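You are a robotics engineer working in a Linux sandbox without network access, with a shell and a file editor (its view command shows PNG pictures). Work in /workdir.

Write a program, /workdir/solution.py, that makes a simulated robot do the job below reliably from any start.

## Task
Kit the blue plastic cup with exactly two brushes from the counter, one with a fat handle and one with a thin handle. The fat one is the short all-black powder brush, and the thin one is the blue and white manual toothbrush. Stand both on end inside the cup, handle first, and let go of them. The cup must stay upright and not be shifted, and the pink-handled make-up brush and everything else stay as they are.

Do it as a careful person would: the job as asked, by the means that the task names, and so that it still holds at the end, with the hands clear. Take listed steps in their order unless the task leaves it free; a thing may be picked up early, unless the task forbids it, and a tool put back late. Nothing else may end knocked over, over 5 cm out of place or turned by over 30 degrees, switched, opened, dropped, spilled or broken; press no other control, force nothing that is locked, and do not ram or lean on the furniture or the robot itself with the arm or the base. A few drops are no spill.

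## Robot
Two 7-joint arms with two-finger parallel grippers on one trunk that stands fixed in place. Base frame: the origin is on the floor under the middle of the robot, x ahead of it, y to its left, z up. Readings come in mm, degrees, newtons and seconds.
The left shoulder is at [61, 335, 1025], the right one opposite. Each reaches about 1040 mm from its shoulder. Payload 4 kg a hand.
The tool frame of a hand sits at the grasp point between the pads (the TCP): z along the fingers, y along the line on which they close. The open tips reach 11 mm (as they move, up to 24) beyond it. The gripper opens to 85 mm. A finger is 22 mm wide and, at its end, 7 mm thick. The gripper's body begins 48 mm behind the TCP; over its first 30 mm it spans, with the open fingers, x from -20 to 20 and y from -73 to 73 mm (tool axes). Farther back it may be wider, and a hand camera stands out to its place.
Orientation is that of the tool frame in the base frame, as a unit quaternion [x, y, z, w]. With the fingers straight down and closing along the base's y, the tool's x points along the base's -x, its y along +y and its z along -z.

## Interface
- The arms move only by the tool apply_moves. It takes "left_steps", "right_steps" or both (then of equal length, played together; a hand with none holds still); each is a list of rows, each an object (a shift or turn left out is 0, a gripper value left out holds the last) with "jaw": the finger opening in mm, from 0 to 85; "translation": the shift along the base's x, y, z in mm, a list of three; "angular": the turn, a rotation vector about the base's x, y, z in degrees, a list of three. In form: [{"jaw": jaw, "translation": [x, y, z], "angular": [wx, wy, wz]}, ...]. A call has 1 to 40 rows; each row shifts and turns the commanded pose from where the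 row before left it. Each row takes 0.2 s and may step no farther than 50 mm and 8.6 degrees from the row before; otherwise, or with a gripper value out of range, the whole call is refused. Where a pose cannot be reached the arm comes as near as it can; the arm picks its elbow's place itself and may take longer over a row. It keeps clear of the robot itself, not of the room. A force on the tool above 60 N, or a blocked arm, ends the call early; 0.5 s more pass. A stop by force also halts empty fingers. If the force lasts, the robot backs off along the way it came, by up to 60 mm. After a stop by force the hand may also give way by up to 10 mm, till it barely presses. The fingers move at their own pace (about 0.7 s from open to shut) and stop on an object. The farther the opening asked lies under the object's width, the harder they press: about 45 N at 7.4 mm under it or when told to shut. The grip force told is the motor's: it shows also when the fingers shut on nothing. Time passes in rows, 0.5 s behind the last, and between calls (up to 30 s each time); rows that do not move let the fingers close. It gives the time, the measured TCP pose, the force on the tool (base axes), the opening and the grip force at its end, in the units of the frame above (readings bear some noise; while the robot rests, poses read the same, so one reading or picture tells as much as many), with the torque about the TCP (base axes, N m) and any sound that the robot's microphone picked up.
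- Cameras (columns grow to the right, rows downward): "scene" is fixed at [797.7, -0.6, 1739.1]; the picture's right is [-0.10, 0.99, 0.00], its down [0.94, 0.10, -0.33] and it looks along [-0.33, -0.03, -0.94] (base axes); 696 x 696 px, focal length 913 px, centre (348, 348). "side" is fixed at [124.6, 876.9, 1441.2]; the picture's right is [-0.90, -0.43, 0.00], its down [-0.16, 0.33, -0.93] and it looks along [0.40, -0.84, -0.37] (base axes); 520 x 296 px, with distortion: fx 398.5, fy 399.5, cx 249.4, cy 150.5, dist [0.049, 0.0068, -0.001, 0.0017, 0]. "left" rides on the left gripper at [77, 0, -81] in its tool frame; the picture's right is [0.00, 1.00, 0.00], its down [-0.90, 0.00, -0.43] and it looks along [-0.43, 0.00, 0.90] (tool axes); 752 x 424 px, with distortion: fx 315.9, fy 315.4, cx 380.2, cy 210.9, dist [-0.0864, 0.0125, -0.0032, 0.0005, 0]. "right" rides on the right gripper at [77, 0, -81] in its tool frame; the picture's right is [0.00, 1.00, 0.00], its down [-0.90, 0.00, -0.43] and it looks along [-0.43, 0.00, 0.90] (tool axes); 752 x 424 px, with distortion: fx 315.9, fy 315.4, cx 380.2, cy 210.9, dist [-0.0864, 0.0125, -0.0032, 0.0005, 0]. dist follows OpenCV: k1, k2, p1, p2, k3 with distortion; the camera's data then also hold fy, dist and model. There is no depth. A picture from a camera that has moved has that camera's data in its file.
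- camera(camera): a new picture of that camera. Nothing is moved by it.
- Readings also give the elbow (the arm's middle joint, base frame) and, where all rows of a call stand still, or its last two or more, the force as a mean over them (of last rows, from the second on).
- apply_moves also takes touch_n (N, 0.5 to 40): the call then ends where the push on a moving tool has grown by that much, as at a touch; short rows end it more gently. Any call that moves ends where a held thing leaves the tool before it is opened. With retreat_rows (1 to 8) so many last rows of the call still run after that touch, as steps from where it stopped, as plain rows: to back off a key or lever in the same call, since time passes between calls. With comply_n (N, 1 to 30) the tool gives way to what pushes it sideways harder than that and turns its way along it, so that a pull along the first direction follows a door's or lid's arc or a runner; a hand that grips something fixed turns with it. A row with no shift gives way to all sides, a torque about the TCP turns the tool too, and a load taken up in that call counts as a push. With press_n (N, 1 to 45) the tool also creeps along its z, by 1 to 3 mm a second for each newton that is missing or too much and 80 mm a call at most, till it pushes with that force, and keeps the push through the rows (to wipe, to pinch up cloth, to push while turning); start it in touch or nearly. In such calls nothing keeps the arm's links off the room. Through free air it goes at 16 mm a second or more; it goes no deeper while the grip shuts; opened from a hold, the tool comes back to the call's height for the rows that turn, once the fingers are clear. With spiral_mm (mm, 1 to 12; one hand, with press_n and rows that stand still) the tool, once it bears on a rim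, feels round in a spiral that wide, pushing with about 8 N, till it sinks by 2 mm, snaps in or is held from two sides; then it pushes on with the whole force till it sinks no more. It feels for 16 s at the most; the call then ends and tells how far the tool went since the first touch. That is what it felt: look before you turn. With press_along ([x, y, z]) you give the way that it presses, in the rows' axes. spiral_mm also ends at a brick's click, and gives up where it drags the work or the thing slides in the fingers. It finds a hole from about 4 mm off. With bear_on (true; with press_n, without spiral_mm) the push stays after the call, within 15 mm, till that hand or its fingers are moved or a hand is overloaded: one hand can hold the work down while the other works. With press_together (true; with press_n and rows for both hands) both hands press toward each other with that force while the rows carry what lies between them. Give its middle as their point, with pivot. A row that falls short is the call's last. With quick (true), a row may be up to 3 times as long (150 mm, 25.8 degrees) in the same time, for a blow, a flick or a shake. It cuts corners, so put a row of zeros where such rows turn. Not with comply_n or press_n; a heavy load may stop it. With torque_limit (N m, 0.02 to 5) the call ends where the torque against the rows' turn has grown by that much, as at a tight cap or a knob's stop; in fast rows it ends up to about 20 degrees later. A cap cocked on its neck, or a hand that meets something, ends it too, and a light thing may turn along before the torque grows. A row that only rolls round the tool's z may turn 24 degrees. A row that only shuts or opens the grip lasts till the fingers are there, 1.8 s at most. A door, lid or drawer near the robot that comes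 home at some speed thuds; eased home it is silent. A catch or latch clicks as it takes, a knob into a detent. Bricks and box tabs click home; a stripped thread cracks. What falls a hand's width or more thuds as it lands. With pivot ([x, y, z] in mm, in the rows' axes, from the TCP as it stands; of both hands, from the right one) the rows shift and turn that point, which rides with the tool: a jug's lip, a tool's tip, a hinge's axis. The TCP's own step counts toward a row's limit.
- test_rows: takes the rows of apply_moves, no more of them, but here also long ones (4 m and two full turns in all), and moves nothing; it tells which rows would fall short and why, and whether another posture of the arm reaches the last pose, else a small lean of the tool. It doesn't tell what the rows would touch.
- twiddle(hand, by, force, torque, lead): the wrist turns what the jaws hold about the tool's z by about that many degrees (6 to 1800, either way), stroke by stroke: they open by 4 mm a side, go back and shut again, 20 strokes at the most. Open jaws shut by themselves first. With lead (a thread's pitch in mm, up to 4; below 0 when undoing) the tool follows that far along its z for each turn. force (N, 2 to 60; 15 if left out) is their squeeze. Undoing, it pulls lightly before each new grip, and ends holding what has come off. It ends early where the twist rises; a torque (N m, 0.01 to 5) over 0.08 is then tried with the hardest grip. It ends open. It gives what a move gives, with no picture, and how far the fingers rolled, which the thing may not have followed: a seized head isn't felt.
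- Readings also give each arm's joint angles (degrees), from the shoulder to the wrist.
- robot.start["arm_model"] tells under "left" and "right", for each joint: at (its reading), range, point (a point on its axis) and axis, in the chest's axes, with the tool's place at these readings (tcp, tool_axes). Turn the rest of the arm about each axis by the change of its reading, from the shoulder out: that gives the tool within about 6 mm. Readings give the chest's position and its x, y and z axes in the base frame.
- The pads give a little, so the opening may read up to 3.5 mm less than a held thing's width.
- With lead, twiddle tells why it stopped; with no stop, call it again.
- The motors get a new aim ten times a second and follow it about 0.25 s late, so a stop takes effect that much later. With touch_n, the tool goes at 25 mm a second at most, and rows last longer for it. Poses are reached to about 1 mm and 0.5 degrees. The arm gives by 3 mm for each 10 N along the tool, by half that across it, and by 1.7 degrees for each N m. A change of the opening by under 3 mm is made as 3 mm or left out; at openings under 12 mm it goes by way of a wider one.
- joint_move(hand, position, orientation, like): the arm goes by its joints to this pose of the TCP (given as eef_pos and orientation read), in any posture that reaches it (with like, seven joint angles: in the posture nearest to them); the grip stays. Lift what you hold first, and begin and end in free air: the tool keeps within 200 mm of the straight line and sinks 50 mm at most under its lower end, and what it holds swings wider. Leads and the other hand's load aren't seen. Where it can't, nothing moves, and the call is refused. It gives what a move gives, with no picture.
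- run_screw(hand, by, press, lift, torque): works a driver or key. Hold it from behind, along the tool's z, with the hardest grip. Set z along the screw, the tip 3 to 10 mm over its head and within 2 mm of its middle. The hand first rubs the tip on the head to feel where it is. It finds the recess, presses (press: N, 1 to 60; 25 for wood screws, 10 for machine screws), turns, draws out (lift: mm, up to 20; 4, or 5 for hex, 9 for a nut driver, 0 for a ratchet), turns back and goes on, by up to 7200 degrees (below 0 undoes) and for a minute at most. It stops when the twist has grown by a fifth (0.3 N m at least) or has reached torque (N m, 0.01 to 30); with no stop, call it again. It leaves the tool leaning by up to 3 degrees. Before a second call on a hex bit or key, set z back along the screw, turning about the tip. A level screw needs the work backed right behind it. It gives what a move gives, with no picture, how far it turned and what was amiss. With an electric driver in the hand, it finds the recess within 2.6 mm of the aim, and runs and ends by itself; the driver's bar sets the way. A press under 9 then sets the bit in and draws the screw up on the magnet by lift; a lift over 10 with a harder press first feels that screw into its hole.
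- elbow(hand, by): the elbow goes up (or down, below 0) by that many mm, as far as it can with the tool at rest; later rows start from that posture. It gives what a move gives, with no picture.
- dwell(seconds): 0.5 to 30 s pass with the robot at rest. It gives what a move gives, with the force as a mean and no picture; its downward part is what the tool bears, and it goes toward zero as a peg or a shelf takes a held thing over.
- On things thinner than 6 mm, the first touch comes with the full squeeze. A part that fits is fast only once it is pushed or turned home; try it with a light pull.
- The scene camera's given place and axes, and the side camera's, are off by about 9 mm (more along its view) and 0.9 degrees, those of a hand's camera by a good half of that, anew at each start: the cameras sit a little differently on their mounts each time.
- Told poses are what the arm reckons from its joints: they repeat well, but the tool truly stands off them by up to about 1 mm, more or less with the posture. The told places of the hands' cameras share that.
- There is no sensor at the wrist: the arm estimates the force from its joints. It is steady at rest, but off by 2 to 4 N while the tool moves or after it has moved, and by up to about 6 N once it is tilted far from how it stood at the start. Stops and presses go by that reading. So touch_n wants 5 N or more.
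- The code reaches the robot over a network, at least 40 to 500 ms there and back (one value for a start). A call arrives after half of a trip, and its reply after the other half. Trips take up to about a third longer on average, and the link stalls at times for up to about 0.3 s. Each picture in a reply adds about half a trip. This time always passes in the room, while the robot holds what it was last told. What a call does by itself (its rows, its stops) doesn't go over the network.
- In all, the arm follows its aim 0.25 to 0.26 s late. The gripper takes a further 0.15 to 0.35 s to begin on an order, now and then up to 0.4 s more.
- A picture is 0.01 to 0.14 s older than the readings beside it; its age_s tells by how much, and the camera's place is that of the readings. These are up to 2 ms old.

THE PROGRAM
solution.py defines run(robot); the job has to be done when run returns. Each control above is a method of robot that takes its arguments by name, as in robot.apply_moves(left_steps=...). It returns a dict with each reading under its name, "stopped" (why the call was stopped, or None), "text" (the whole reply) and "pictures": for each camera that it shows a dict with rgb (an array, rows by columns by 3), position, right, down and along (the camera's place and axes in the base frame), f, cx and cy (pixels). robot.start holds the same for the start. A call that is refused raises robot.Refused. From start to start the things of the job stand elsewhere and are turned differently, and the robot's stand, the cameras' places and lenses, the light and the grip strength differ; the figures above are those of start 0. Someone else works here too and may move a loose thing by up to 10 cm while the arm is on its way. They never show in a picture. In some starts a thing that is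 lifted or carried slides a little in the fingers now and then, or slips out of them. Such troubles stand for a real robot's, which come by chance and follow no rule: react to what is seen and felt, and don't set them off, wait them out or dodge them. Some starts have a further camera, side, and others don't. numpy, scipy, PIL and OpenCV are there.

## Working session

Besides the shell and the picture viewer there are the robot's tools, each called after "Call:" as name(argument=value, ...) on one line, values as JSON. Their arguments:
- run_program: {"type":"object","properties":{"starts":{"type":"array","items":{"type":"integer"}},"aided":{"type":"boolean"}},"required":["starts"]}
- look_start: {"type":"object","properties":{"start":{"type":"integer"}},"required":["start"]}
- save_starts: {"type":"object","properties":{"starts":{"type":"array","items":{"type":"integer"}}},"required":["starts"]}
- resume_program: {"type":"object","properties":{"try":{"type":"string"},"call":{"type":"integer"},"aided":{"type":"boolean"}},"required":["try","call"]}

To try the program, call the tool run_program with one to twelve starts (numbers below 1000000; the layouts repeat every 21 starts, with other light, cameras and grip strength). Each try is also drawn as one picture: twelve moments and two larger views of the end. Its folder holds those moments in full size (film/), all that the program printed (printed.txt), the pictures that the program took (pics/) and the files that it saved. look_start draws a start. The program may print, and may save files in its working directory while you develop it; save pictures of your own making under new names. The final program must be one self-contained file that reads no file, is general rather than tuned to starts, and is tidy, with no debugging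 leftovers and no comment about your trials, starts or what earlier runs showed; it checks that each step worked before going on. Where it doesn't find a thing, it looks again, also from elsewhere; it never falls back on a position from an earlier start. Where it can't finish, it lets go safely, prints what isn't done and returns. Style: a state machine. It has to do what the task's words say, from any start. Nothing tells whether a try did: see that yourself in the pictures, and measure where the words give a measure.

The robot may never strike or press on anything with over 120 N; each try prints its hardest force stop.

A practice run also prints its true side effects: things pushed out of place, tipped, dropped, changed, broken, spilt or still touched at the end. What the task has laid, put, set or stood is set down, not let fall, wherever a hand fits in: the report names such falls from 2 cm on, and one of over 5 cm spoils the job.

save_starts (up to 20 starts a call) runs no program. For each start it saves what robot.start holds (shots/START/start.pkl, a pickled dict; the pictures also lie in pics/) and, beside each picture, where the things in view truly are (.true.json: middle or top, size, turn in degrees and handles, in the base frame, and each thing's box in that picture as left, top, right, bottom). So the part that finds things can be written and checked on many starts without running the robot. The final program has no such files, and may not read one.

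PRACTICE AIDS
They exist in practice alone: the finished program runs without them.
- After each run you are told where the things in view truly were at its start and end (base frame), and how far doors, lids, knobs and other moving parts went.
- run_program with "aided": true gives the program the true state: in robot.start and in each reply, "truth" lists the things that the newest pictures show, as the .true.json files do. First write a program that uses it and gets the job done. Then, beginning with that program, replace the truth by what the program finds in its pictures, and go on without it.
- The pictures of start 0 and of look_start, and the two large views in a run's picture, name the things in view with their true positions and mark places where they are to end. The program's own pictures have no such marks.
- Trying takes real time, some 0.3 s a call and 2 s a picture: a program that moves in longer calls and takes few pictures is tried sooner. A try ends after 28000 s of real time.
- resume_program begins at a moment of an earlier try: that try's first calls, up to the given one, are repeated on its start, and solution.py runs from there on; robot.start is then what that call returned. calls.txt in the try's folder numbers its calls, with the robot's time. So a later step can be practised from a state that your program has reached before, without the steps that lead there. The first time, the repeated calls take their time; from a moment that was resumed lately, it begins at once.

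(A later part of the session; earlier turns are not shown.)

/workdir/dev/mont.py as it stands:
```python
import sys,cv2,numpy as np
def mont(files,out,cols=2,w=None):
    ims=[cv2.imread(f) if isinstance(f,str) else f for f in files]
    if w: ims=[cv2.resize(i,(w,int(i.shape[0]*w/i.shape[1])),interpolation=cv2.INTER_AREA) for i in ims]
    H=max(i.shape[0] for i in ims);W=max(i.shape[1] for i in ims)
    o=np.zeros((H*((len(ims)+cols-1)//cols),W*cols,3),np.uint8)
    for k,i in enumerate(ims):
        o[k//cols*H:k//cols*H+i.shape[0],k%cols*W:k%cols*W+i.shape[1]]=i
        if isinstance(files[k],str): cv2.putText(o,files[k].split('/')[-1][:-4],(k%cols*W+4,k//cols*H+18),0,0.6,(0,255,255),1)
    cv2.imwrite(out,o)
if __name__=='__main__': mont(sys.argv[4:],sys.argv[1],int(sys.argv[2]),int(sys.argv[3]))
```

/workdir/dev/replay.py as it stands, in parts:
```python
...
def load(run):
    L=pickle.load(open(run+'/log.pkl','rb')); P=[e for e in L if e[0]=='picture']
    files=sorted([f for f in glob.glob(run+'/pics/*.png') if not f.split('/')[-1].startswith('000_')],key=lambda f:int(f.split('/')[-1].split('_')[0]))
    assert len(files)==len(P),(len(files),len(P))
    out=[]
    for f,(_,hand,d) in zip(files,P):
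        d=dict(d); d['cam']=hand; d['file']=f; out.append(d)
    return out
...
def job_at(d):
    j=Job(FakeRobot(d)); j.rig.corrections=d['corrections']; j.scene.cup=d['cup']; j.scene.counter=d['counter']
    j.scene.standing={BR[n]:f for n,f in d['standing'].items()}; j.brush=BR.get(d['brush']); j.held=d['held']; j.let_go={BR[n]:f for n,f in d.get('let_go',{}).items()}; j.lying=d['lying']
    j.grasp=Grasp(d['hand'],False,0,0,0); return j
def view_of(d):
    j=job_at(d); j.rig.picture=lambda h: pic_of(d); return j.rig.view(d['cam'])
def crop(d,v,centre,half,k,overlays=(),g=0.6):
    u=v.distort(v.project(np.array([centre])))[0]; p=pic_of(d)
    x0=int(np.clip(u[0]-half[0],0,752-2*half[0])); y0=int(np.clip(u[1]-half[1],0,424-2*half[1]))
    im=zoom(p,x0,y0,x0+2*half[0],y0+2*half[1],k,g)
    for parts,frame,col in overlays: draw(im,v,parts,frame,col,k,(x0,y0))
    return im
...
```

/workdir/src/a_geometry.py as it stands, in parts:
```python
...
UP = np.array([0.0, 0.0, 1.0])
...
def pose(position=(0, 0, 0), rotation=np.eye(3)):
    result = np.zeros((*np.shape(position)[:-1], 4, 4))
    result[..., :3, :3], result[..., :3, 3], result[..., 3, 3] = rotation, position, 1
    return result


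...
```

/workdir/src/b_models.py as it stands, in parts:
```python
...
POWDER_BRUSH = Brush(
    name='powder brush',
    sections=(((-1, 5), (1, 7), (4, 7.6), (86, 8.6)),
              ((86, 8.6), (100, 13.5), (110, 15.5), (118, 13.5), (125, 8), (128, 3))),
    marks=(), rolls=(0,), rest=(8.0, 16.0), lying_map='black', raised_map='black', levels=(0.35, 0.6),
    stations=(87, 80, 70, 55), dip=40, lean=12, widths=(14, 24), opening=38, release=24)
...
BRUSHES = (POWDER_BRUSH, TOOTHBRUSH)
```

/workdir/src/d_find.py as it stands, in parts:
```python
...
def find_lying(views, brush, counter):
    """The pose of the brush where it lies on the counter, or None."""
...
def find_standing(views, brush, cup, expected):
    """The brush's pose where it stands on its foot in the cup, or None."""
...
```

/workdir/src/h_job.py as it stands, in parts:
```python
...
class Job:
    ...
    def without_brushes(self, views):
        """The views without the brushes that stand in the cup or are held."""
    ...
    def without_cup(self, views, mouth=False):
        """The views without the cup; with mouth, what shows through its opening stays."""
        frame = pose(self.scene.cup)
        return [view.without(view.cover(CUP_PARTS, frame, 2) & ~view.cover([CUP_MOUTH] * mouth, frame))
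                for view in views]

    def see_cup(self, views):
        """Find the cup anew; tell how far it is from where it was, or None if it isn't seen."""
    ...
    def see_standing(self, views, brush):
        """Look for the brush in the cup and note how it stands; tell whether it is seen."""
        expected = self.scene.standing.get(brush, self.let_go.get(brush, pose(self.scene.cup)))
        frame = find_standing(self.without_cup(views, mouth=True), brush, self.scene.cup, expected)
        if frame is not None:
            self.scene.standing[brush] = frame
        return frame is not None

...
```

```bash
cd /workdir && cat > dev/t18.py <<'EOF'
import pickle,sys,glob,numpy as np
np.set_printoptions(precision=0,suppress=True,linewidth=200)
verbose='-v' in sys.argv
for run in [a for a in sys.argv[1:] if a!='-v']:
    L=pickle.load(open(run+'/log.pkl','rb'))
    R=[(k,r) for n,k,r in L if n in('apply_moves','joint_move','elbow')]
    print('==',run,end=' ')
    for h in('left','right'):
        E=np.array([r[h+'_elbow'] for k,r in R]); Q=np.array([r[h+'_joint angles'] for k,r in R])
        print(h,'elbow z min',E[:,2].min(),'|y| min',np.abs(E[:,1]).min(),'q lo',Q.min(0),'hi',Q.max(0),end='\n      ')
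    print()
    if verbose:
        for k,r in R:
            if 'left_steps' in k: print(r['t'],len(k['left_steps']),np.array(r['left_eef_pos']),np.array(r['left_elbow']),np.array(r['left_joint angles']))
EOF
python3 dev/t18.py runs/012_* runs/011_*; python3 dev/t18.py -v runs/012_start116; python3 - <<'EOF'
import pickle
s=pickle.load(open('/workdir/shots/0/start.pkl','rb'))
for h in('left','right'): print([j['range'] for j in s['arm_model'][h]['joints']] if 'joints' in s['arm_model'][h] else s['arm_model'][h])
EOF
```

```text
== runs/012_start106 left elbow z min 1069.7 |y| min 88.0 q lo [-120.   22. -129.   45.    2.   33. -165.] hi [ 52.  85.   5.  98.  79.  94. 176.]
      right elbow z min 1383.9 |y| min 177.0 q lo [  23.  -20.   24.   88. -126.   34.   15.] hi [ 46.  31.  39. 100.  -4.  59. 128.]
      
== runs/012_start108 left elbow z min 1152.0 |y| min 50.2 q lo [-175.  -72. -174.   22. -103.  -24.  -98.] hi [ 24.  20.  33. 133. -10. 110. 109.]
      right elbow z min 1287.0 |y| min 99.9 q lo [  18.  -29.  -17.   56.  -58.  -34. -136.] hi [ 69.  51.  54. 134.  16.  95. 146.]
      
== runs/012_start109 left elbow z min 1186.1 |y| min 166.0 q lo [ -20.  -27.  -53.   21.  -91.   26. -114.] hi [ 63.  67.  63. 120.  16. 105. 140.]
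      right elbow z min 1283.1 |y| min 72.0 q lo [  28.  -33.    7.   61.  -62.  -33. -132.] hi [155.  52. 125. 134.  41.  75.  24.]
      
== runs/012_start110 left elbow z min 1192.0 |y| min 158.0 q lo [ -10.  -16.  -22.   19. -126.   30. -140.] hi [ 30.  67.  28. 100.  -2. 100. 135.]
      right elbow z min 1241.1 |y| min 78.1 q lo [ -50.  -24.  -73.   56. -131.  -11.  -57.] hi [ 56.  60.  43. 126.  55.  86. 176.]
      
== runs/012_start111 left elbow z min 1190.9 |y| min 125.9 q lo [  -3.  -25.   -6.   19. -102.   23. -126.] hi [ 41.  67.  44. 100.   8. 101. 110.]
      right elbow z min 1211.2 |y| min 34.0 q lo [ -98.  -13. -135.   33. -134.  -75.  -92.] hi [ 63.  64.  56. 112.  58.  94. 165.]
      
== runs/012_start112 left elbow z min 1042.0 |y| min 12.0 q lo [ -95.   11. -136.   25.   -1.   15. -161.] hi [ 72.  88.  40.  97.  80. 102. 176.]
      right elbow z min 1382.0 |y| min 214.0 q lo [ -66.  -17.  -49.   88. -133.   32. -123.] hi [ 42.  32.  32. 109. 130.  72. 136.]
      
== runs/012_start113 left elbow z min 1190.8 |y| min 4.0 q lo [  -7.  -14.  -32.   32.  -92.   31. -156.] hi [ 98.  66. 146. 132.   5. 104. 155.]
      right elbow z min 1216.0 |y| min 61.9 q lo [  13.  -64.   -1.   75.  -48.  -15. -134.] hi [155.  46. 124. 116.  42.  65.  28.]
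      
== runs/012_start114 left elbow z min 1207.9 |y| min 87.0 q lo [  4. -16.   6.  32. -93.  32. -92.] hi [106.  64. 157. 128.  -5. 108. 136.]
      right elbow z min 1288.0 |y| min 32.8 q lo [-66. -32. -99.  69. -50. -18. -77.] hi [ 68.  52.  57. 125.  49.  96. 175.]
      
== runs/012_start116 left elbow z min 1118.0 |y| min 264.0 q lo [  22.  -78.   22.   33. -152. -100. -123.] hi [166.  20.  99. 128.  -7.  59. 144.]
      right elbow z min 1217.9 |y| min 79.8 q lo [ -31.  -18.  -68.   21. -132.  -18. -135.] hi [ 66.  63.  62. 120.  52.  93. 145.]
      
== runs/012_start117 left elbow z min 1240.1 |y| min 169.0 q lo [ -32.  -19.  -66.   22.  -73.   34. -146.] hi [ 47.  59.  48. 100.  18. 106. 140.]
      right elbow z min 1254.0 |y| min 130.1 q lo [  -7.  -18.  -14.   37. -132.  -20.  -26.] hi [ 67.  57.  55. 120.  35.  62. 147.]
      
== runs/012_start119 left elbow z min 1221.0 |y| min 99.1 q lo [  -0.  -28.  -17.   29.  -91.   33. -127.] hi [ 59.  62.  74. 100.  13. 107. 158.]
      right elbow z min 1253.0 |y| min 89.9 q lo [ -12.  -15.  -18.   40. -138.  -15.  -28.] hi [ 74.  57.  60. 120.  42.  65. 146.]
      
== runs/012_start120 left elbow z min 1195.9 |y| min 65.9 q lo [ -22.  -22.  -56.   22.  -92.   21. -164.] hi [112.  66. 100. 130.  17. 102. 139.]
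      right elbow z min 1195.9 |y| min 70.8 q lo [  30.  -67.   22.   74.  -62.  -14. -128.] hi [152.  46. 117. 118.  51.  70.  15.]
      
== runs/011_start0 left elbow z min 1220.9 |y| min 210.0 q lo [ -10.  -18.  -23.   21. -138.   30. -139.] hi [ 57.  62.  50. 125.  -3.  98. 139.]
      right elbow z min 1215.0 |y| min 24.0 q lo [-100.  -13. -134.   30. -156.  -74.  -87.] hi [ 66.  64.  65. 124.  63.  88. 174.]
      
== runs/011_start10 left elbow z min 1188.9 |y| min 155.0 q lo [ -20.  -19.  -30.   21. -134.   31. -149.] hi [ 35.  67.  34. 106.   9.  98. 143.]
      right elbow z min 1125.1 |y| min 7.9 q lo [ -78.   16. -146.   42.   18.  -26. -106.] hi [ 74.  77.  69. 120. 129.  99. 176.]
      
== runs/011_start13 left elbow z min 1248.0 |y| min 76.9 q lo [  -0.  -30.    3.   31. -127.   34. -140.] hi [ 56.  58.  45. 104.  19.  98. 122.]
      right elbow z min 1252.0 |y| min 34.9 q lo [ -99.  -14. -134.   56. -140.  -75.  -78.] hi [ 68.  58.  56. 130.  54.  97. 176.]
      
== runs/011_start18 left elbow z min 1212.8 |y| min 5.9 q lo [ -41.  -14.  -37.   23.  -43.   24. -154.] hi [ 65.  64.  34.  99.  27.  98. 148.]
      right elbow z min 1181.0 |y| min 169.9 q lo [  19.  -20.   -7.   23. -127.   34.   14.] hi [ 48.  68.  39. 104.  -4.  80. 128.]
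      
== runs/011_start2 left elbow z min 1194.9 |y| min 6.0 q lo [-56. -13. -72.  20. -36.  24. -77.] hi [ 65.  67.  34. 127. 136. 103. 173.]
      right elbow z min 1237.0 |y| min 227.1 q lo [ -12.  -16.   -6.   38. -130.   29.   -2.] hi [ 32.  60.  28. 100.   4.  78. 139.]
      
== runs/011_start34 left elbow z min 1249.0 |y| min 96.9 q lo [   0.  -29.    6.   29. -129.   33. -142.] hi [ 60.  58.  51. 104.  16. 100. 128.]
      right elbow z min 1282.1 |y| min 91.0 q lo [ -46.  -27.  -86.   76. -131.   -9. -143.] hi [ 63.  53.  54. 131. 117.  96. 169.]
      
== runs/012_start116 left elbow z min 1118.0 |y| min 264.0 q lo [  22.  -78.   22.   33. -152. -100. -123.] hi [166.  20.  99. 128.  -7.  59. 144.]
      right elbow z min 1217.9 |y| min 79.8 q lo [ -31.  -18.  -68.   21. -132.  -18. -135.] hi [ 66.  63.  62. 120.  52.  93. 145.]
      
6.1 25 [ 680.  171. 1091.] [ 189.  264. 1420.] [ 29.  20.  22.  88. -17.  34.  14.]
8.0 1 [ 680.  171. 1091.] [ 190.  264. 1420.] [ 29.  20.  22.  88. -17.  34.  14.]
10.4 1 [ 680.  171. 1091.] [ 190.  264. 1420.] [ 29.  20.  22.  88. -17.  34.  14.]
38.4 15 [ 440.  420. 1220.] [ -61.  385. 1424.] [ 22. -19.  36. 100.  -7.  59.  28.]
91.9 12 [ 614.  143. 1101.] [ 231.  522. 1358.] [129. -38.  95. 128. -28. -34.  60.]
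123.1 8 [ 759.   66. 1083.] [ 394.  413. 1267.] [164. -56.  94.  74. -94. -60. 136.]
127.8 7 [ 679.  170. 1090.] [ 329.  492. 1305.] [ 147.  -49.   86.   90. -102.  -65.  130.]
156.7 40 [ 699.   94. 1106.] [ 422.  409. 1224.] [ 166.  -63.   96.   33. -149.  -91. -119.]
157.8 1 [ 699.   94. 1106.] [ 422.  409. 1224.] [ 166.  -63.   96.   33. -149.  -91. -119.]
163.2 1 [ 699.   94. 1106.] [ 422.  409. 1224.] [ 166.  -63.   96.   33. -149.  -91. -119.]
165.7 8 [700.  84. 940.] [ 439.  465. 1147.] [ 159.  -74.   98.   55. -144.  -71. -118.]
168.9 2 [700.  92. 942.] [ 437.  470. 1148.] [ 158.  -74.   97.   56. -144.  -71. -118.]
172.5 11 [700.  92. 886.] [ 442.  479. 1118.] [ 157.  -78.   99.   59. -142.  -66. -116.]
173.8 2 [700.  92. 893.] [ 442.  479. 1122.] [ 157.  -78.   99.   59. -142.  -67. -117.]
175.9 3 [700.  92. 887.] [ 442.  479. 1119.] [ 157.  -78.   99.   59. -142.  -67. -116.]
177.3 1 [700.  92. 887.] [ 442.  479. 1119.] [ 157.  -78.   99.   59. -142.  -67. -116.]
179.3 6 [700.  92. 942.] [ 438.  471. 1146.] [ 158.  -74.   97.   56. -143.  -72. -118.]
180.6 2 [700.  92. 942.] [ 438.  471. 1146.] [ 158.  -74.   97.   56. -143.  -72. -118.]
190.2 40 [ 683.  165. 1089.] [ 380.  501. 1238.] [150. -60.  73.  87. -92. -79. 115.]
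191.9 4 [ 682.  168. 1090.] [ 376.  500. 1245.] [150. -59.  74.  89. -90. -79. 129.]
193.7 1 [ 682.  168. 1090.] [ 376.  500. 1244.] [150. -59.  74.  89. -90. -79. 129.]
209.4 15 [ 439.  420. 1220.] [ 136.  672. 1258.] [ 102.  -57.   30.   99. -116. -100.  141.]
261.1 13 [ 680.  170. 1090.] [ 366.  503. 1257.] [149. -57.  76.  90. -92. -76. 128.]
285.9 40 [ 657.   98. 1106.] [ 402.  453. 1237.] [ 158.  -61.   93.   48. -151.  -86. -122.]
286.9 1 [ 658.   98. 1106.] [ 402.  453. 1237.] [ 158.  -61.   93.   48. -151.  -86. -122.]
291.6 1 [ 658.   98. 1106.] [ 402.  453. 1237.] [ 158.  -61.   93.   48. -151.  -86. -122.]
294.1 8 [656. 106. 942.] [ 415.  511. 1162.] [ 151.  -72.   97.   68. -145.  -66. -120.]
297.8 2 [657. 105. 941.] [ 415.  510. 1161.] [ 151.  -72.   97.   68. -144.  -66. -120.]
301.4 11 [657. 106. 886.] [ 422.  518. 1129.] [ 151.  -76.   99.   71. -141.  -62. -119.]
302.6 2 [658. 106. 894.] [ 421.  517. 1134.] [ 151.  -76.   98.   71. -142.  -62. -120.]
304.8 3 [657. 106. 886.] [ 422.  518. 1129.] [ 151.  -76.   98.   71. -141.  -62. -120.]
306.3 1 [657. 106. 886.] [ 421.  519. 1130.] [ 151.  -76.   98.   72. -141.  -62. -120.]
308.2 6 [657. 106. 937.] [ 416.  513. 1156.] [ 151.  -73.   96.   69. -143.  -66. -121.]
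309.4 2 [657. 106. 937.] [ 416.  513. 1156.] [ 151.  -73.   96.   69. -143.  -66. -121.]
319.1 40 [ 678.  167. 1090.] [ 384.  504. 1230.] [150. -62.  71.  88. -90. -82. 115.]
320.7 4 [ 680.  171. 1090.] [ 381.  503. 1235.] [150. -61.  72.  89. -89. -81. 129.]
322.6 1 [ 680.  171. 1090.] [ 381.  503. 1236.] [150. -61.  72.  89. -89. -81. 129.]
350.5 40 [ 638.  110. 1106.] [ 388.  476. 1244.] [ 154.  -59.   92.   54. -152.  -83. -123.]
351.6 1 [ 638.  110. 1107.] [ 388.  477. 1245.] [ 154.  -59.   92.   54. -152.  -83. -123.]
356.2 1 [ 638.  110. 1106.] [ 387.  477. 1245.] [ 154.  -59.   92.   54. -152.  -83. -123.]
358.6 8 [641. 108. 941.] [ 407.  521. 1168.] [ 149.  -71.   97.   72. -145.  -64. -121.]
361.9 2 [641. 108. 942.] [ 408.  519. 1169.] [ 150.  -71.   97.   72. -145.  -65. -120.]
365.5 11 [641. 109. 886.] [ 416.  527. 1134.] [ 149.  -76.   99.   74. -142.  -61. -119.]
366.8 2 [640. 109. 894.] [ 415.  526. 1139.] [ 149.  -75.   98.   74. -142.  -62. -120.]
368.8 3 [640. 108. 886.] [ 414.  529. 1135.] [ 149.  -76.   99.   76. -142.  -60. -120.]
370.5 1 [640. 108. 886.] [ 414.  529. 1135.] [ 149.  -76.   99.   76. -142.  -60. -120.]
372.6 6 [640. 108. 941.] [ 408.  522. 1164.] [ 149.  -72.   96.   72. -144.  -65. -122.]
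381.1 29 [ 732.   93. 1139.] [ 376.  501. 1243.] [ 150.  -60.   79.   80. -102.  -55.  -21.]
392.5 2 [ 732.   92. 1138.] [ 377.  495. 1247.] [ 151.  -59.   80.   78. -103.  -56.  -21.]
396.8 15 [ 737.   88. 1053.] [ 393.  504. 1215.] [151. -64.  86.  86. -96. -50. -27.]
404.4 10 [739.  86. 995.] [ 403.  507. 1192.] [151. -67.  90.  89. -90. -45. -32.]
405.9 1 [739.  86. 996.] [ 403.  507. 1192.] [151. -67.  90.  89. -90. -46. -31.]
408.4 8 [ 716.  105. 1022.] [ 382.  527. 1211.] [147. -65.  87.  93. -93. -47. -31.]
410.0 4 [ 674.  138. 1068.] [ 341.  558. 1240.] [139. -60.  80.  98. -99. -50. -29.]
412.1 1 [ 675.  138. 1067.] [ 341.  558. 1239.] [139. -60.  80.  98. -99. -50. -29.]
424.5 25 [ 758.   68. 1084.] [ 406.  419. 1247.] [164. -59.  88.  74. -90. -65. 136.]
433.1 18 [ 440.  420. 1221.] [ 110.  668. 1271.] [  97.  -55.   32.   99. -119.  -95.  144.]
{'at': [12.11, 5.62, -23.89, 80.22, 2.27, 94.58, 144.27], 'range': [[-175.0, 175.0], [-126.0, 126.0], [-175.0, 175.0], [2.0, 145.0], [-175.0, 175.0], [-117.0, 117.0], [-175.0, 175.0]], 'point': [[60.0, 330.0, -128.4], [61.1, 335.3, 0.0], [82.6, 337.2, 209.4], [99.0, 327.7, 419.0], [264.0, 201.3, 436.1], [349.6, 139.5, 444.7], [349.6, 139.2, 277.2]], 'axis': [[0.0, 0.0, -1.0], [0.2098, 0.9777, 0.0], [0.0957, -0.0205, 0.9952], [0.5859, 0.8094, -0.0396], [0.8093, -0.5818, 0.0809], [0.5837, 0.812, -0.0002], [0.0007, -0.0007, -1.0]], 'slides': [False, False, False, False, False, False, False], 'tcp': [349.7, 139.1, 135.2], 'tool_axes': [[-1.0, -0.0002, -0.0007], [-0.0002, 1.0, -0.0007], [0.0007, -0.0007, -1.0]]}
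{'at': [-33.38, 19.21, -72.05, 86.22, 18.3, 87.7, 141.67], 'range': [[-175.0, 175.0], [-126.0, 126.0], [-175.0, 175.0], [2.0, 145.0], [-175.0, 175.0], [-117.0, 117.0], [-175.0, 175.0]], 'point': [[60.0, -330.0, -128.4], [57.0, -334.5, 0.0], [111.3, -377.9, 198.7], [165.5, -411.2, 399.3], [324.9, -277.0, 393.2], [407.8, -211.1, 389.0], [407.9, -210.9, 221.6]], 'axis': [[0.0, 0.0, 1.0], [0.5502, 0.835, 0.0], [-0.2748, 0.1811, -0.9443], [-0.5805, 0.7516, 0.3131], [-0.7829, -0.6209, 0.039], [-0.6214, 0.7835, -0.0007], [-0.0013, -0.0001, 1.0]], 'slides': [False, False, False, False, False, False, False], 'tcp': [408.1, -210.9, 79.5], 'tool_axes': [[-1.0, -0.0015, -0.0013], [-0.0015, 1.0, 0.0001], [0.0013, 0.0001, -1.0]]}
```

```bash
cd /workdir && cp solution.py dev/solution_dev_backup.py && cat > solution.py <<'EOF'
def run(robot):
    def say(tag, r): print(tag, r['t'], r['left_finger_gap'], r['left_grip_force'], r['left_eef_pos'], r['stopped'])
    say('start', robot.start)
    robot.camera(camera='left')
    say('up', robot.apply_moves(left_steps=[{'translation': [0, 0, 20]}] * 3 + [{}]))
    for a in (30, 60, 100):
        rows = [{'translation': [0, 0, a]}, {}, {'translation': [0, 0, -a]}, {}] * 3
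        say('shake %d' % a, robot.apply_moves(left_steps=rows, quick=True))
    robot.camera(camera='left')
EOF
```

```text
(no output)
```

Call:
resume_program(try="012_start106", call=75, aided=true)

```text
start 106: the program ran to its end; ended at 153 s after 6 calls; force stops 0; side effects: toothbrush is still touched; picture: runs/013_start106/film.png
truly, at the start (base frame, mm): toothbrush middle [697.0, 143.0, 866.0], turned -11.0 degrees; beaker top [790.0, 205.0, 864.0], turned 92.0 degrees; powder brush middle [664.0, -70.0, 872.0], turned -91.0 degrees; makeup brush middle [675.0, 22.0, 876.0], turned 0.0 degrees
truly, at the end (base frame, mm): toothbrush middle [702.0, 143.0, 979.0], turned 29.0 degrees; beaker top [790.0, 205.0, 864.0], turned 92.0 degrees; powder brush middle [799.0, 202.0, 926.0], turned 58.0 degrees; plastic cup middle [790.0, 205.0, 910.0], turned 92.0 degrees; makeup brush middle [675.0, 22.0, 876.0], turned 0.0 degrees; nail brush middle [900.0, 70.0, 877.0], turned -75.0 degrees; top vanity drawer middle [872.0, 130.0, 744.0], slid to 0.0 (shut 0.0, open 575.0); hair dryer cord middle [1026.0, 268.0, 873.0]; dryer switch middle [1081.0, 91.0, 903.0], slid to -0.0 (shut 0.0, open 16.0); second vanity drawer middle [872.0, 130.0, 608.0], slid to 0.0 (shut 0.0, open 575.0); hair dryer middle [1056.0, 38.0, 889.0], turned -152.0 degrees
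truly, parts that move: top vanity drawer slides from 0 (shut) to 575 (open) mm: 0 at the start, 0 to 0 on the way, 0 at the end; second vanity drawer slides from 0 (shut) to 575 (open) mm: 0 at the start, 0 to 0 on the way, 0 at the end; dryer switch slides from 0 (shut) to 16 (open) mm: -0 at the start, -0 to -0 on the way, -0 at the end
start 141.6 6.0 34.4 [698.3, 190.9, 938.6] None
up 143.4 6.0 34.3 [698.1, 190.1, 998.9] None
shake 30 146.4 6.0 34.3 [698.4, 191.1, 998.6] None
shake 60 149.5 6.0 34.3 [697.6, 191.0, 998.3] None
shake 100 152.6 6.0 33.9 [697.4, 190.7, 998.7] None
```

```bash
cd /workdir && cp dev/solution_dev_backup.py solution.py && cat dev/base.py && nproc && cat > dev/t19.py <<'EOF'
# false positives: look for things where they are not
exec(open('/workdir/dev/replay.py').read())
from multiprocessing import Pool
import itertools
def one(run):
    D=load(run); out=[]
    fits=[]
    global best_fit
    bf=best_fit
    def spy(*a,**k):
        f=bf(*a,**k); fits.append(f); return f
    best_fit=spy
    groups=[]
    for i,d in enumerate(D):
        if groups and d['state']==D[i-1]['state'] and d['brush']==D[i-1]['brush'] and len(d['corrections'])==2: groups[-1].append(i)
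        elif len(d['corrections'])==2: groups.append([i])
    for g in groups:
        d=D[g[-1]]; n=D[min(g[-1]+1,len(D)-1)]
        if d['state'] not in('SURVEY','VERIFY'): continue
        j=job_at(n if d['state']=='SURVEY' or n is not d else d)
        if j.scene.cup is None: continue
        views=[view_of(D[i]) for i in g[-(2 if d['state']=='SURVEY' else 3):]]
        inside=set(d['standing'])|set(d.get('let_go',{}))
        for b in BRUSHES:
            fits.clear()
            if b.name not in inside:
                r=find_standing(j.without_cup(views,mouth=True),b,j.scene.cup,pose(j.scene.cup))
                out.append(f"{run[-8:]} {d['state']} in={len(inside)} standing? {b.name[:5]} {r is not None} "+' '.join(f'{f.share:.2f}/{f.count}' for f in fits))
            else:
                j.scene.standing.pop(b,None); j.held=None
                r=find_lying(j.without_cup(j.without_brushes(views[:2])),b,j.scene.counter)
                out.append(f"{run[-8:]} {d['state']} in={len(inside)} lying? {b.name[:5]} {r is not None} "+' '.join(f'{f.share:.2f}/{f.count}' for f in fits if f.share>0.45))
                fits.clear()
                r=find_standing(j.without_cup(views,mouth=True),b,j.scene.cup,pose(j.scene.cup))
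                out.append(f"{run[-8:]} {d['state']} in={len(inside)} TRUE-standing {b.name[:5]} {r is not None} "+' '.join(f'{f.share:.2f}/{f.count}' for f in fits))
    best_fit=bf
    return out
if __name__=='__main__':
    with Pool(4) as p:
        for o in p.imap(one,sys.argv[1:]): print('\n'.join(o),flush=True)
EOF
OMP_NUM_THREADS=1 timeout 560 python3 dev/t19.py runs/012_* > view/t19.txt 2>&1; grep -c . view/t19.txt; grep 'standing?' view/t19.txt | sort -k5,5 -k3,3 | head -80
```

```text
import sys,glob,pickle,time
for f in sorted(glob.glob('/workdir/src/*.py')): exec(compile(open(f).read(),f,'exec'))
sys.path.insert(0,'/workdir/dev')
from mont import mont
np.set_printoptions(precision=2,suppress=True,linewidth=170)
def shots(run):
    out=[];last=None
    for tag,r in pickle.load(open(run+'/log.pkl','rb')):
        if 'left_eef_pos' in r: last=r
        for c,p in r.get('pictures',{}).items(): out.append((c,p,last,{t['name']:t for t in r.get('truth',[])}))
    return out
def draw(im,view,parts,frame,col,k=1,org=(0,0)):
    pts,n=outline(view,parts,frame,spacing=3)
    for u in view.distort(view.project(moved(frame,pts))):
        q=(u-org+0.5)*k-0.5
        cv2.circle(im,(int(round(q[0]*16)),int(round(q[1]*16))),int(16*max(0.6,0.3*k)),col,-1,cv2.LINE_AA,4)
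def zoom(p,x0,y0,x1,y1,k,g=0.6):
    im=(255*(p['rgb'][y0:y1,x0:x1,::-1]/255.)**g).astype(np.uint8)
    return cv2.resize(im,None,fx=k,fy=k,interpolation=cv2.INTER_CUBIC)
def calib(pairs):
    s=[]
    for p,gap in pairs:
        v=View(p); v.frame=v.to_camera=np.eye(4); s.append((v,finger_parts(gap)[:10]))
    T=np.linalg.inv(CAMERA_IN_TOOL)
    f=best_fit(s,'dark',lambda x: pose(x[:3],turn(x[3:]))@T,[(a,b,c,0,0,0) for a in(-4,4) for b in(-4,4) for c in(-10,0,10)],[3.5,3.5,7,.3,.3,.3],(20,12,8,5,3,2,2),prior=np.zeros(6))
    return np.linalg.inv(pose(f.values[:3],turn(f.values[3:]))),f
def tcp(r,h): return pose(r[h+'_eef_pos'],Rotation.from_quat(r[h+'_orientation']).as_matrix())
2
172
start106 SURVEY in=0 standing? powde False 0.22/8 0.24/9
start108 SURVEY in=0 standing? powde False 0.12/9 0.09/7
start109 SURVEY in=0 standing? powde False 0.06/3 0.07/3
start110 SURVEY in=0 standing? powde False 0.14/5 0.19/7
start111 SURVEY in=0 standing? powde False 0.11/5 0.11/5
start112 SURVEY in=0 standing? powde False 0.17/9 0.19/10
start113 SURVEY in=0 standing? powde False 0.09/6 0.06/4
start114 SURVEY in=0 standing? powde False 0.02/1 0.02/1
start116 SURVEY in=0 standing? powde False 0.08/7 0.09/7
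start117 SURVEY in=0 standing? powde False 0.16/15 0.10/9
start119 SURVEY in=0 standing? powde False 0.11/9 0.07/5
start120 SURVEY in=0 standing? powde False 0.03/2 0.04/3
start106 SURVEY in=0 standing? tooth False 0.17/25 0.18/23
start108 SURVEY in=0 standing? tooth False 0.18/31 0.16/24
start109 SURVEY in=0 standing? tooth False 0.16/16 0.16/16
start110 SURVEY in=0 standing? tooth False 0.17/27 0.14/23
start111 SURVEY in=0 standing? tooth False 0.19/23 0.22/28
start112 SURVEY in=0 standing? tooth False 0.14/29 0.16/27
start113 SURVEY in=0 standing? tooth False 0.14/15 0.13/11
start114 SURVEY in=0 standing? tooth False 0.13/15 0.11/12
start116 SURVEY in=0 standing? tooth False 0.13/26 0.12/20
start117 SURVEY in=0 standing? tooth False 0.15/30 0.12/24
start119 SURVEY in=0 standing? tooth False 0.13/26 0.12/23
start120 SURVEY in=0 standing? tooth False 0.10/17 0.11/9
start106 SURVEY in=1 standing? tooth False 0.42/34 0.28/45
start106 VERIFY in=1 standing? tooth False 0.22/62 0.25/49
start108 SURVEY in=1 standing? tooth False 0.23/29 0.21/31
start108 VERIFY in=1 standing? tooth False 0.19/55 0.21/57
start109 SURVEY in=1 standing? tooth False 0.33/39 0.33/39
start109 VERIFY in=1 standing? tooth False 0.28/61 0.30/55
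start110 SURVEY in=1 standing? tooth False 0.28/45 0.26/46
start110 SURVEY in=1 standing? tooth False 0.29/45 0.30/45
start110 VERIFY in=1 standing? tooth False 0.28/66 0.28/57
start111 SURVEY in=1 standing? tooth False 0.34/34 0.25/32
start111 VERIFY in=1 standing? tooth False 0.25/47 0.22/56
start112 SURVEY in=1 standing? tooth False 0.22/43 0.25/31
start112 VERIFY in=1 standing? tooth False 0.35/38 0.21/59
start113 SURVEY in=1 standing? tooth False 0.31/25 0.33/21
start113 VERIFY in=1 standing? tooth False 0.26/47 0.27/50
start114 SURVEY in=1 standing? tooth False 0.31/26 0.23/25
start114 VERIFY in=1 standing? tooth False 0.23/63 0.20/54
start116 SURVEY in=1 standing? tooth False 0.21/39 0.18/35
start116 SURVEY in=1 standing? tooth False 0.25/32 0.20/38
start116 SURVEY in=1 standing? tooth False 0.26/34 0.25/31
start116 SURVEY in=1 standing? tooth False 0.27/35 0.24/29
start116 VERIFY in=1 standing? tooth False 0.32/44 0.20/44
start117 SURVEY in=1 standing? tooth False 0.25/41 0.21/44
start117 SURVEY in=1 standing? tooth False 0.30/53 0.23/43
start117 SURVEY in=1 standing? tooth False 0.33/53 0.35/47
start117 VERIFY in=1 standing? tooth False 0.29/66 0.23/58
start119 SURVEY in=1 standing? tooth False 0.24/43 0.20/39
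start119 SURVEY in=1 standing? tooth False 0.29/53 0.29/39
start119 VERIFY in=1 standing? tooth False 0.25/58 0.25/60
start120 SURVEY in=1 standing? tooth False 0.31/28 0.25/24
start120 SURVEY in=1 standing? tooth False 0.34/30 0.28/27
start120 VERIFY in=1 standing? tooth False 0.27/52 0.20/47
```

```bash
cd /workdir && grep 'lying?' view/t19.txt | cut -c1-150; grep 'TRUE' view/t19.txt | sort -k5,5 -k2,3
```

```text
start106 VERIFY in=1 lying? powde False 
start106 SURVEY in=1 lying? powde False 0.49/26
start106 VERIFY in=2 lying? powde False 
start106 VERIFY in=2 lying? tooth False 
start108 VERIFY in=1 lying? powde False 
start108 SURVEY in=1 lying? powde False 0.45/10
start108 VERIFY in=2 lying? powde False 0.63/27 0.54/30
start108 VERIFY in=2 lying? tooth False 0.64/9 0.86/12 0.77/10 0.64/9
start109 VERIFY in=1 lying? powde False 
start109 SURVEY in=1 lying? powde False 
start109 VERIFY in=2 lying? powde False 0.55/36 0.59/35
start109 VERIFY in=2 lying? tooth False 
start110 VERIFY in=1 lying? powde False 0.50/67
start110 SURVEY in=1 lying? powde False 
start110 SURVEY in=1 lying? powde False 
start110 VERIFY in=2 lying? powde False 0.52/15 0.48/16 0.50/10
start110 VERIFY in=2 lying? tooth False 
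start111 VERIFY in=1 lying? powde False 
start111 SURVEY in=1 lying? powde False 
start111 VERIFY in=2 lying? powde False 0.48/14 0.48/13
start111 VERIFY in=2 lying? tooth False 
start112 VERIFY in=1 lying? powde False 
start112 SURVEY in=1 lying? powde False 
start112 VERIFY in=2 lying? powde False 
start112 VERIFY in=2 lying? tooth False 
start112 SURVEY in=2 lying? powde False 
start112 SURVEY in=2 lying? tooth False 
start113 VERIFY in=1 lying? powde False 
start113 SURVEY in=1 lying? powde False 
start113 VERIFY in=2 lying? powde False 0.48/38
start113 VERIFY in=2 lying? tooth False 
start114 VERIFY in=1 lying? powde False 
start114 SURVEY in=1 lying? powde False 
start114 VERIFY in=2 lying? powde False 0.65/17 0.65/15
start114 VERIFY in=2 lying? tooth False 0.48/11
start116 VERIFY in=1 lying? powde False 
start116 SURVEY in=1 lying? powde False 
start116 SURVEY in=1 lying? powde False 
start116 SURVEY in=1 lying? powde False 0.59/37 0.47/27
start116 SURVEY in=1 lying? powde False 0.62/36 0.48/26
start116 VERIFY in=2 lying? powde False 
start116 VERIFY in=2 lying? tooth False 
start117 VERIFY in=1 lying? powde False 0.63/31 0.47/33
start117 SURVEY in=1 lying? powde False 0.51/29
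start117 SURVEY in=1 lying? powde False 0.52/32
start117 SURVEY in=1 lying? powde False 
start117 VERIFY in=2 lying? powde False 
start117 VERIFY in=2 lying? tooth False 
start119 VERIFY in=1 lying? powde False 
start119 SURVEY in=1 lying? powde False 0.45/19
start119 SURVEY in=1 lying? powde False 
start119 VERIFY in=2 lying? powde False 
start119 VERIFY in=2 lying? tooth False 
start120 VERIFY in=1 lying? powde False 
start120 SURVEY in=1 lying? powde False 
start120 SURVEY in=1 lying? powde False 
start120 VERIFY in=2 lying? powde False 
start120 VERIFY in=2 lying? tooth False 
start106 SURVEY in=1 TRUE-standing powde True 0.74/62 0.71/60
start108 SURVEY in=1 TRUE-standing powde True 0.74/56 0.81/65
start109 SURVEY in=1 TRUE-standing powde True 0.80/52 0.84/51
start110 SURVEY in=1 TRUE-standing powde True 0.59/47 0.63/49
start110 SURVEY in=1 TRUE-standing powde True 0.64/49 0.62/48
start111 SURVEY in=1 TRUE-standing powde True 0.64/48 0.75/58
start112 SURVEY in=1 TRUE-standing powde True 0.74/56 0.63/48
start113 SURVEY in=1 TRUE-standing powde True 0.77/49 0.77/50
start114 SURVEY in=1 TRUE-standing powde True 0.85/51 0.82/46
start116 SURVEY in=1 TRUE-standing powde True 0.71/51 0.77/58
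start116 SURVEY in=1 TRUE-standing powde True 0.73/55 0.75/56
start116 SURVEY in=1 TRUE-standing powde True 0.75/56 0.77/57
start116 SURVEY in=1 TRUE-standing powde True 0.78/57 0.72/55
start117 SURVEY in=1 TRUE-standing powde True 0.75/68 0.51/46
start117 SURVEY in=1 TRUE-standing powde True 0.79/72 0.57/49
start117 SURVEY in=1 TRUE-standing powde True 0.82/74 0.56/51
start119 SURVEY in=1 TRUE-standing powde True 0.70/60 0.78/68
start119 SURVEY in=1 TRUE-standing powde True 0.72/63 0.77/67
start120 SURVEY in=1 TRUE-standing powde True 0.77/51 0.81/47
start120 SURVEY in=1 TRUE-standing powde True 0.83/50 0.79/49
start112 SURVEY in=2 TRUE-standing powde True 0.83/48 0.77/40
start106 VERIFY in=1 TRUE-standing powde True 0.60/75 0.52/68
start108 VERIFY in=1 TRUE-standing powde True 0.66/77 0.60/71
start109 VERIFY in=1 TRUE-standing powde True 0.59/61 0.53/56
start110 VERIFY in=1 TRUE-standing powde True 0.66/80 0.57/70
start111 VERIFY in=1 TRUE-standing powde True 0.57/69 0.51/64
start112 VERIFY in=1 TRUE-standing powde True 0.70/86 0.66/83
start113 VERIFY in=1 TRUE-standing powde True 0.62/66 0.46/50
start114 VERIFY in=1 TRUE-standing powde True 0.67/70 0.62/66
start116 VERIFY in=1 TRUE-standing powde True 0.72/78 0.71/81
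start117 VERIFY in=1 TRUE-standing powde False 0.45/54 0.41/50
start119 VERIFY in=1 TRUE-standing powde True 0.63/76 0.61/75
start120 VERIFY in=1 TRUE-standing powde False 0.36/37 0.39/43
start106 VERIFY in=2 TRUE-standing powde True 0.72/85 0.58/69
start108 VERIFY in=2 TRUE-standing powde True 0.62/56 0.59/56
start109 VERIFY in=2 TRUE-standing powde True 0.59/55 0.51/49
start110 VERIFY in=2 TRUE-standing powde True 0.46/47 0.47/50
start111 VERIFY in=2 TRUE-standing powde True 0.54/59 0.54/61
start112 VERIFY in=2 TRUE-standing powde True 0.64/70 0.69/80
start113 VERIFY in=2 TRUE-standing powde True 0.66/70 0.55/57
start114 VERIFY in=2 TRUE-standing powde True 0.57/56 0.50/51
start116 VERIFY in=2 TRUE-standing powde True 0.62/61 0.63/62
start117 VERIFY in=2 TRUE-standing powde True 0.59/70 0.42/51
start119 VERIFY in=2 TRUE-standing powde True 0.56/58 0.60/65
start120 VERIFY in=2 TRUE-standing powde True 0.55/58 0.50/54
start112 SURVEY in=2 TRUE-standing tooth True 0.53/56 0.31/31
start106 VERIFY in=2 TRUE-standing tooth True 0.41/92 0.45/116
start108 VERIFY in=2 TRUE-standing tooth True 0.41/61 0.50/86
start109 VERIFY in=2 TRUE-standing tooth True 0.51/100 0.40/82
start110 VERIFY in=2 TRUE-standing tooth False 0.42/74 0.30/72
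start111 VERIFY in=2 TRUE-standing tooth True 0.46/70 0.52/96
start112 VERIFY in=2 TRUE-standing tooth False 0.45/78 0.37/90
start113 VERIFY in=2 TRUE-standing tooth True 0.56/92 0.51/114
start114 VERIFY in=2 TRUE-standing tooth True 0.43/90 0.58/118
start116 VERIFY in=2 TRUE-standing tooth True 0.81/135 0.39/74
start117 VERIFY in=2 TRUE-standing tooth True 0.45/112 0.43/106
start119 VERIFY in=2 TRUE-standing tooth True 0.43/87 0.56/123
start120 VERIFY in=2 TRUE-standing tooth True 0.59/91 0.52/86
```

```bash
cd /workdir && grep -h 'standing' runs/012_*/dev.txt | sed -e 's/\[[^]]*\]//g' | awk '{print}' | sort -k2,2 | cut -c1-120
```

```text
     standing powder brush False  0.43 n48 s21 /  0.40 n46 s19 
     standing powder brush True  0.46 n56 s26 /  0.42 n51 s21 err  tilt 13.1 true 13
     standing powder brush True  0.48 n50 s24 /  0.44 n46 s20 err  tilt 14.1 true 16
     standing powder brush True  0.52 n64 s33 /  0.50 n64 s32 err  tilt 18.0 true 17
     standing powder brush True  0.53 n59 s31 /  0.50 n57 s29 err  tilt 16.9 true 19
     standing powder brush True  0.54 n67 s36 /  0.53 n68 s36 err  tilt 16.8 true 18
     standing powder brush True  0.55 n57 s32 /  0.47 n46 s22 err  tilt 15.6 true 19
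     standing powder brush True  0.55 n60 s33 /  0.50 n55 s28 err  tilt 15.5 true 16
     standing powder brush True  0.55 n69 s38 /  0.62 n74 s46 err  tilt 19.5 true 20
     standing powder brush True  0.56 n59 s33 /  0.53 n57 s30 err  tilt 15.7 true 17
     standing powder brush True  0.57 n64 s37 /  0.54 n61 s33 err  tilt 14.3 true 17
     standing powder brush True  0.58 n56 s33 /  0.56 n54 s30 err  tilt 17.4 true 21
     standing powder brush True  0.59 n57 s34 /  0.52 n50 s26 err  tilt 14.4 true 17
     standing powder brush True  0.62 n34 s21 /  0.50 n28 s14 err  tilt 15.4 true 17
     standing powder brush True  0.62 n61 s38 /  0.60 n59 s36 err  tilt 15.1 true 19
     standing powder brush True  0.62 n75 s46 /  0.60 n71 s42 err  tilt 17.2 true 17
     standing powder brush True  0.63 n33 s21 /  0.60 n33 s20 err  tilt 18.2 true 18
     standing powder brush True  0.63 n40 s25 /  0.56 n34 s19 err  tilt 13.7 true 16
     standing powder brush True  0.63 n66 s41 /  0.54 n58 s31 err  tilt 13.4 true 15
     standing powder brush True  0.63 n74 s46 /  0.47 n56 s26 err  tilt 11.2 true 13
     standing powder brush True  0.65 n39 s25 /  0.69 n42 s29 err  tilt 18.6 true 20
     standing powder brush True  0.66 n67 s44 /  0.59 n64 s38 err  tilt 15.5 true 21
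     standing powder brush True  0.66 n69 s46 /  0.64 n68 s43 err  tilt 16.3 true 18
     standing powder brush True  0.67 n38 s25 /  0.62 n35 s22 err  tilt 16.7 true 17
     standing powder brush True  0.67 n79 s53 /  0.57 n69 s39 err  tilt 14.8 true 16
     standing powder brush True  0.67 n84 s56 /  0.67 n83 s56 err  tilt 19.6 true 18
     standing powder brush True  0.69 n46 s32 /  0.52 n34 s18 err  tilt 12.6 true 13
     standing powder brush True  0.69 n78 s54 /  0.67 n76 s51 err  tilt 17.0 true 21
     standing powder brush True  0.69 n84 s58 /  0.64 n77 s49 err  tilt 15.3 true 18
     standing powder brush True  0.71 n50 s36 /  0.67 n46 s31 err  tilt 14.8 true 16
     standing powder brush True  0.72 n44 s32 /  0.64 n38 s24 err  tilt 16.2 true 18
     standing powder brush True  0.72 n55 s40 /  0.73 n56 s41 err  tilt 18.3 true 19
     standing powder brush True  0.72 n60 s43 /  0.74 n62 s46 err  tilt 17.4 true 19
     standing powder brush True  0.73 n27 s20 /  0.75 n27 s20 err  tilt 16.2 true 18
     standing powder brush True  0.73 n43 s31 /  0.78 n49 s38 err  tilt 20.8 true 19
     standing powder brush True  0.73 n55 s40 /  0.69 n51 s35 err  tilt 16.4 true 17
     standing powder brush True  0.75 n85 s63 /  0.75 n83 s62 err  tilt 17.1 true 18
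     standing powder brush True  0.76 n65 s50 /  0.54 n46 s25 err  tilt 12.3 true 13
     standing powder brush True  0.80 n67 s53 /  0.77 n65 s50 err  tilt 18.0 true 19
     standing powder brush True  0.80 n67 s53 /  0.81 n68 s55 err  tilt 16.7 true 18
     standing toothbrush False  0.29 n51 s15 /  0.45 n58 s26 
     standing toothbrush False  0.43 n77 s33 /  0.38 n91 s35 
     standing toothbrush True  0.45 n83 s37 /  0.58 n126 s74 err  tilt 25.6 true 152
     standing toothbrush True  0.49 n90 s44 /  0.46 n117 s54 err  tilt 26.4 true 151
     standing toothbrush True  0.51 n85 s44 /  0.34 n80 s27 err  tilt 10.3 true 173
     standing toothbrush True  0.52 n98 s51 /  0.55 n102 s56 err  tilt 26.0 true 152
     standing toothbrush True  0.54 n112 s60 /  0.52 n114 s59 err  tilt 23.4 true 152
     standing toothbrush True  0.55 n47 s26 /  0.41 n40 s16 err  tilt 14.9 true 152
     standing toothbrush True  0.56 n105 s59 /  0.47 n83 s39 err  tilt 22.3 true 152
     standing toothbrush True  0.61 n80 s48 /  0.48 n82 s39 err  tilt 19.5 true 153
     standing toothbrush True  0.64 n101 s64 /  0.46 n79 s36 err  tilt 22.1 true 151
     standing toothbrush True  0.79 n159 s126 /  0.49 n108 s53 err  tilt 26.5 true 152
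     standing toothbrush True  0.79 n197 s156 /  0.46 n105 s48 err  tilt 26.4 true 152
     standing toothbrush True  0.88 n140 s122 /  0.38 n80 s30 err  tilt 11.0 true 167
```

```bash
cd /workdir && cat > dev/t20.py <<'EOF'
exec(open('/workdir/dev/replay.py').read())
ims=[]
for run in sys.argv[1:]:
    D=load(run); g=[i for i,d in enumerate(D) if d['state']=='VERIFY'][-3:]
    d=D[g[-1]]; j=job_at(d); views=[view_of(D[i]) for i in g]; j.see_cup(views)
    for b in BRUSHES: print(j.see_standing(views,b))
    for i,v in zip(g,views):
        ov=[(b.parts,f,(0,255,255) if b is POWDER_BRUSH else (0,0,255)) for b,f in j.scene.standing.items()]
        ims.append(crop(D[i],v,j.scene.cup+UP*100,(110,110),2,ov))
mont(ims,3) if False else cv2.imwrite('view/m.png',np.vstack([np.hstack(ims[k:k+3]) for k in range(0,len(ims),3)]))
EOF
python3 dev/t20.py runs/012_start110 runs/012_start112 runs/012_start117
```

```text
True
True
True
False
True
True
```

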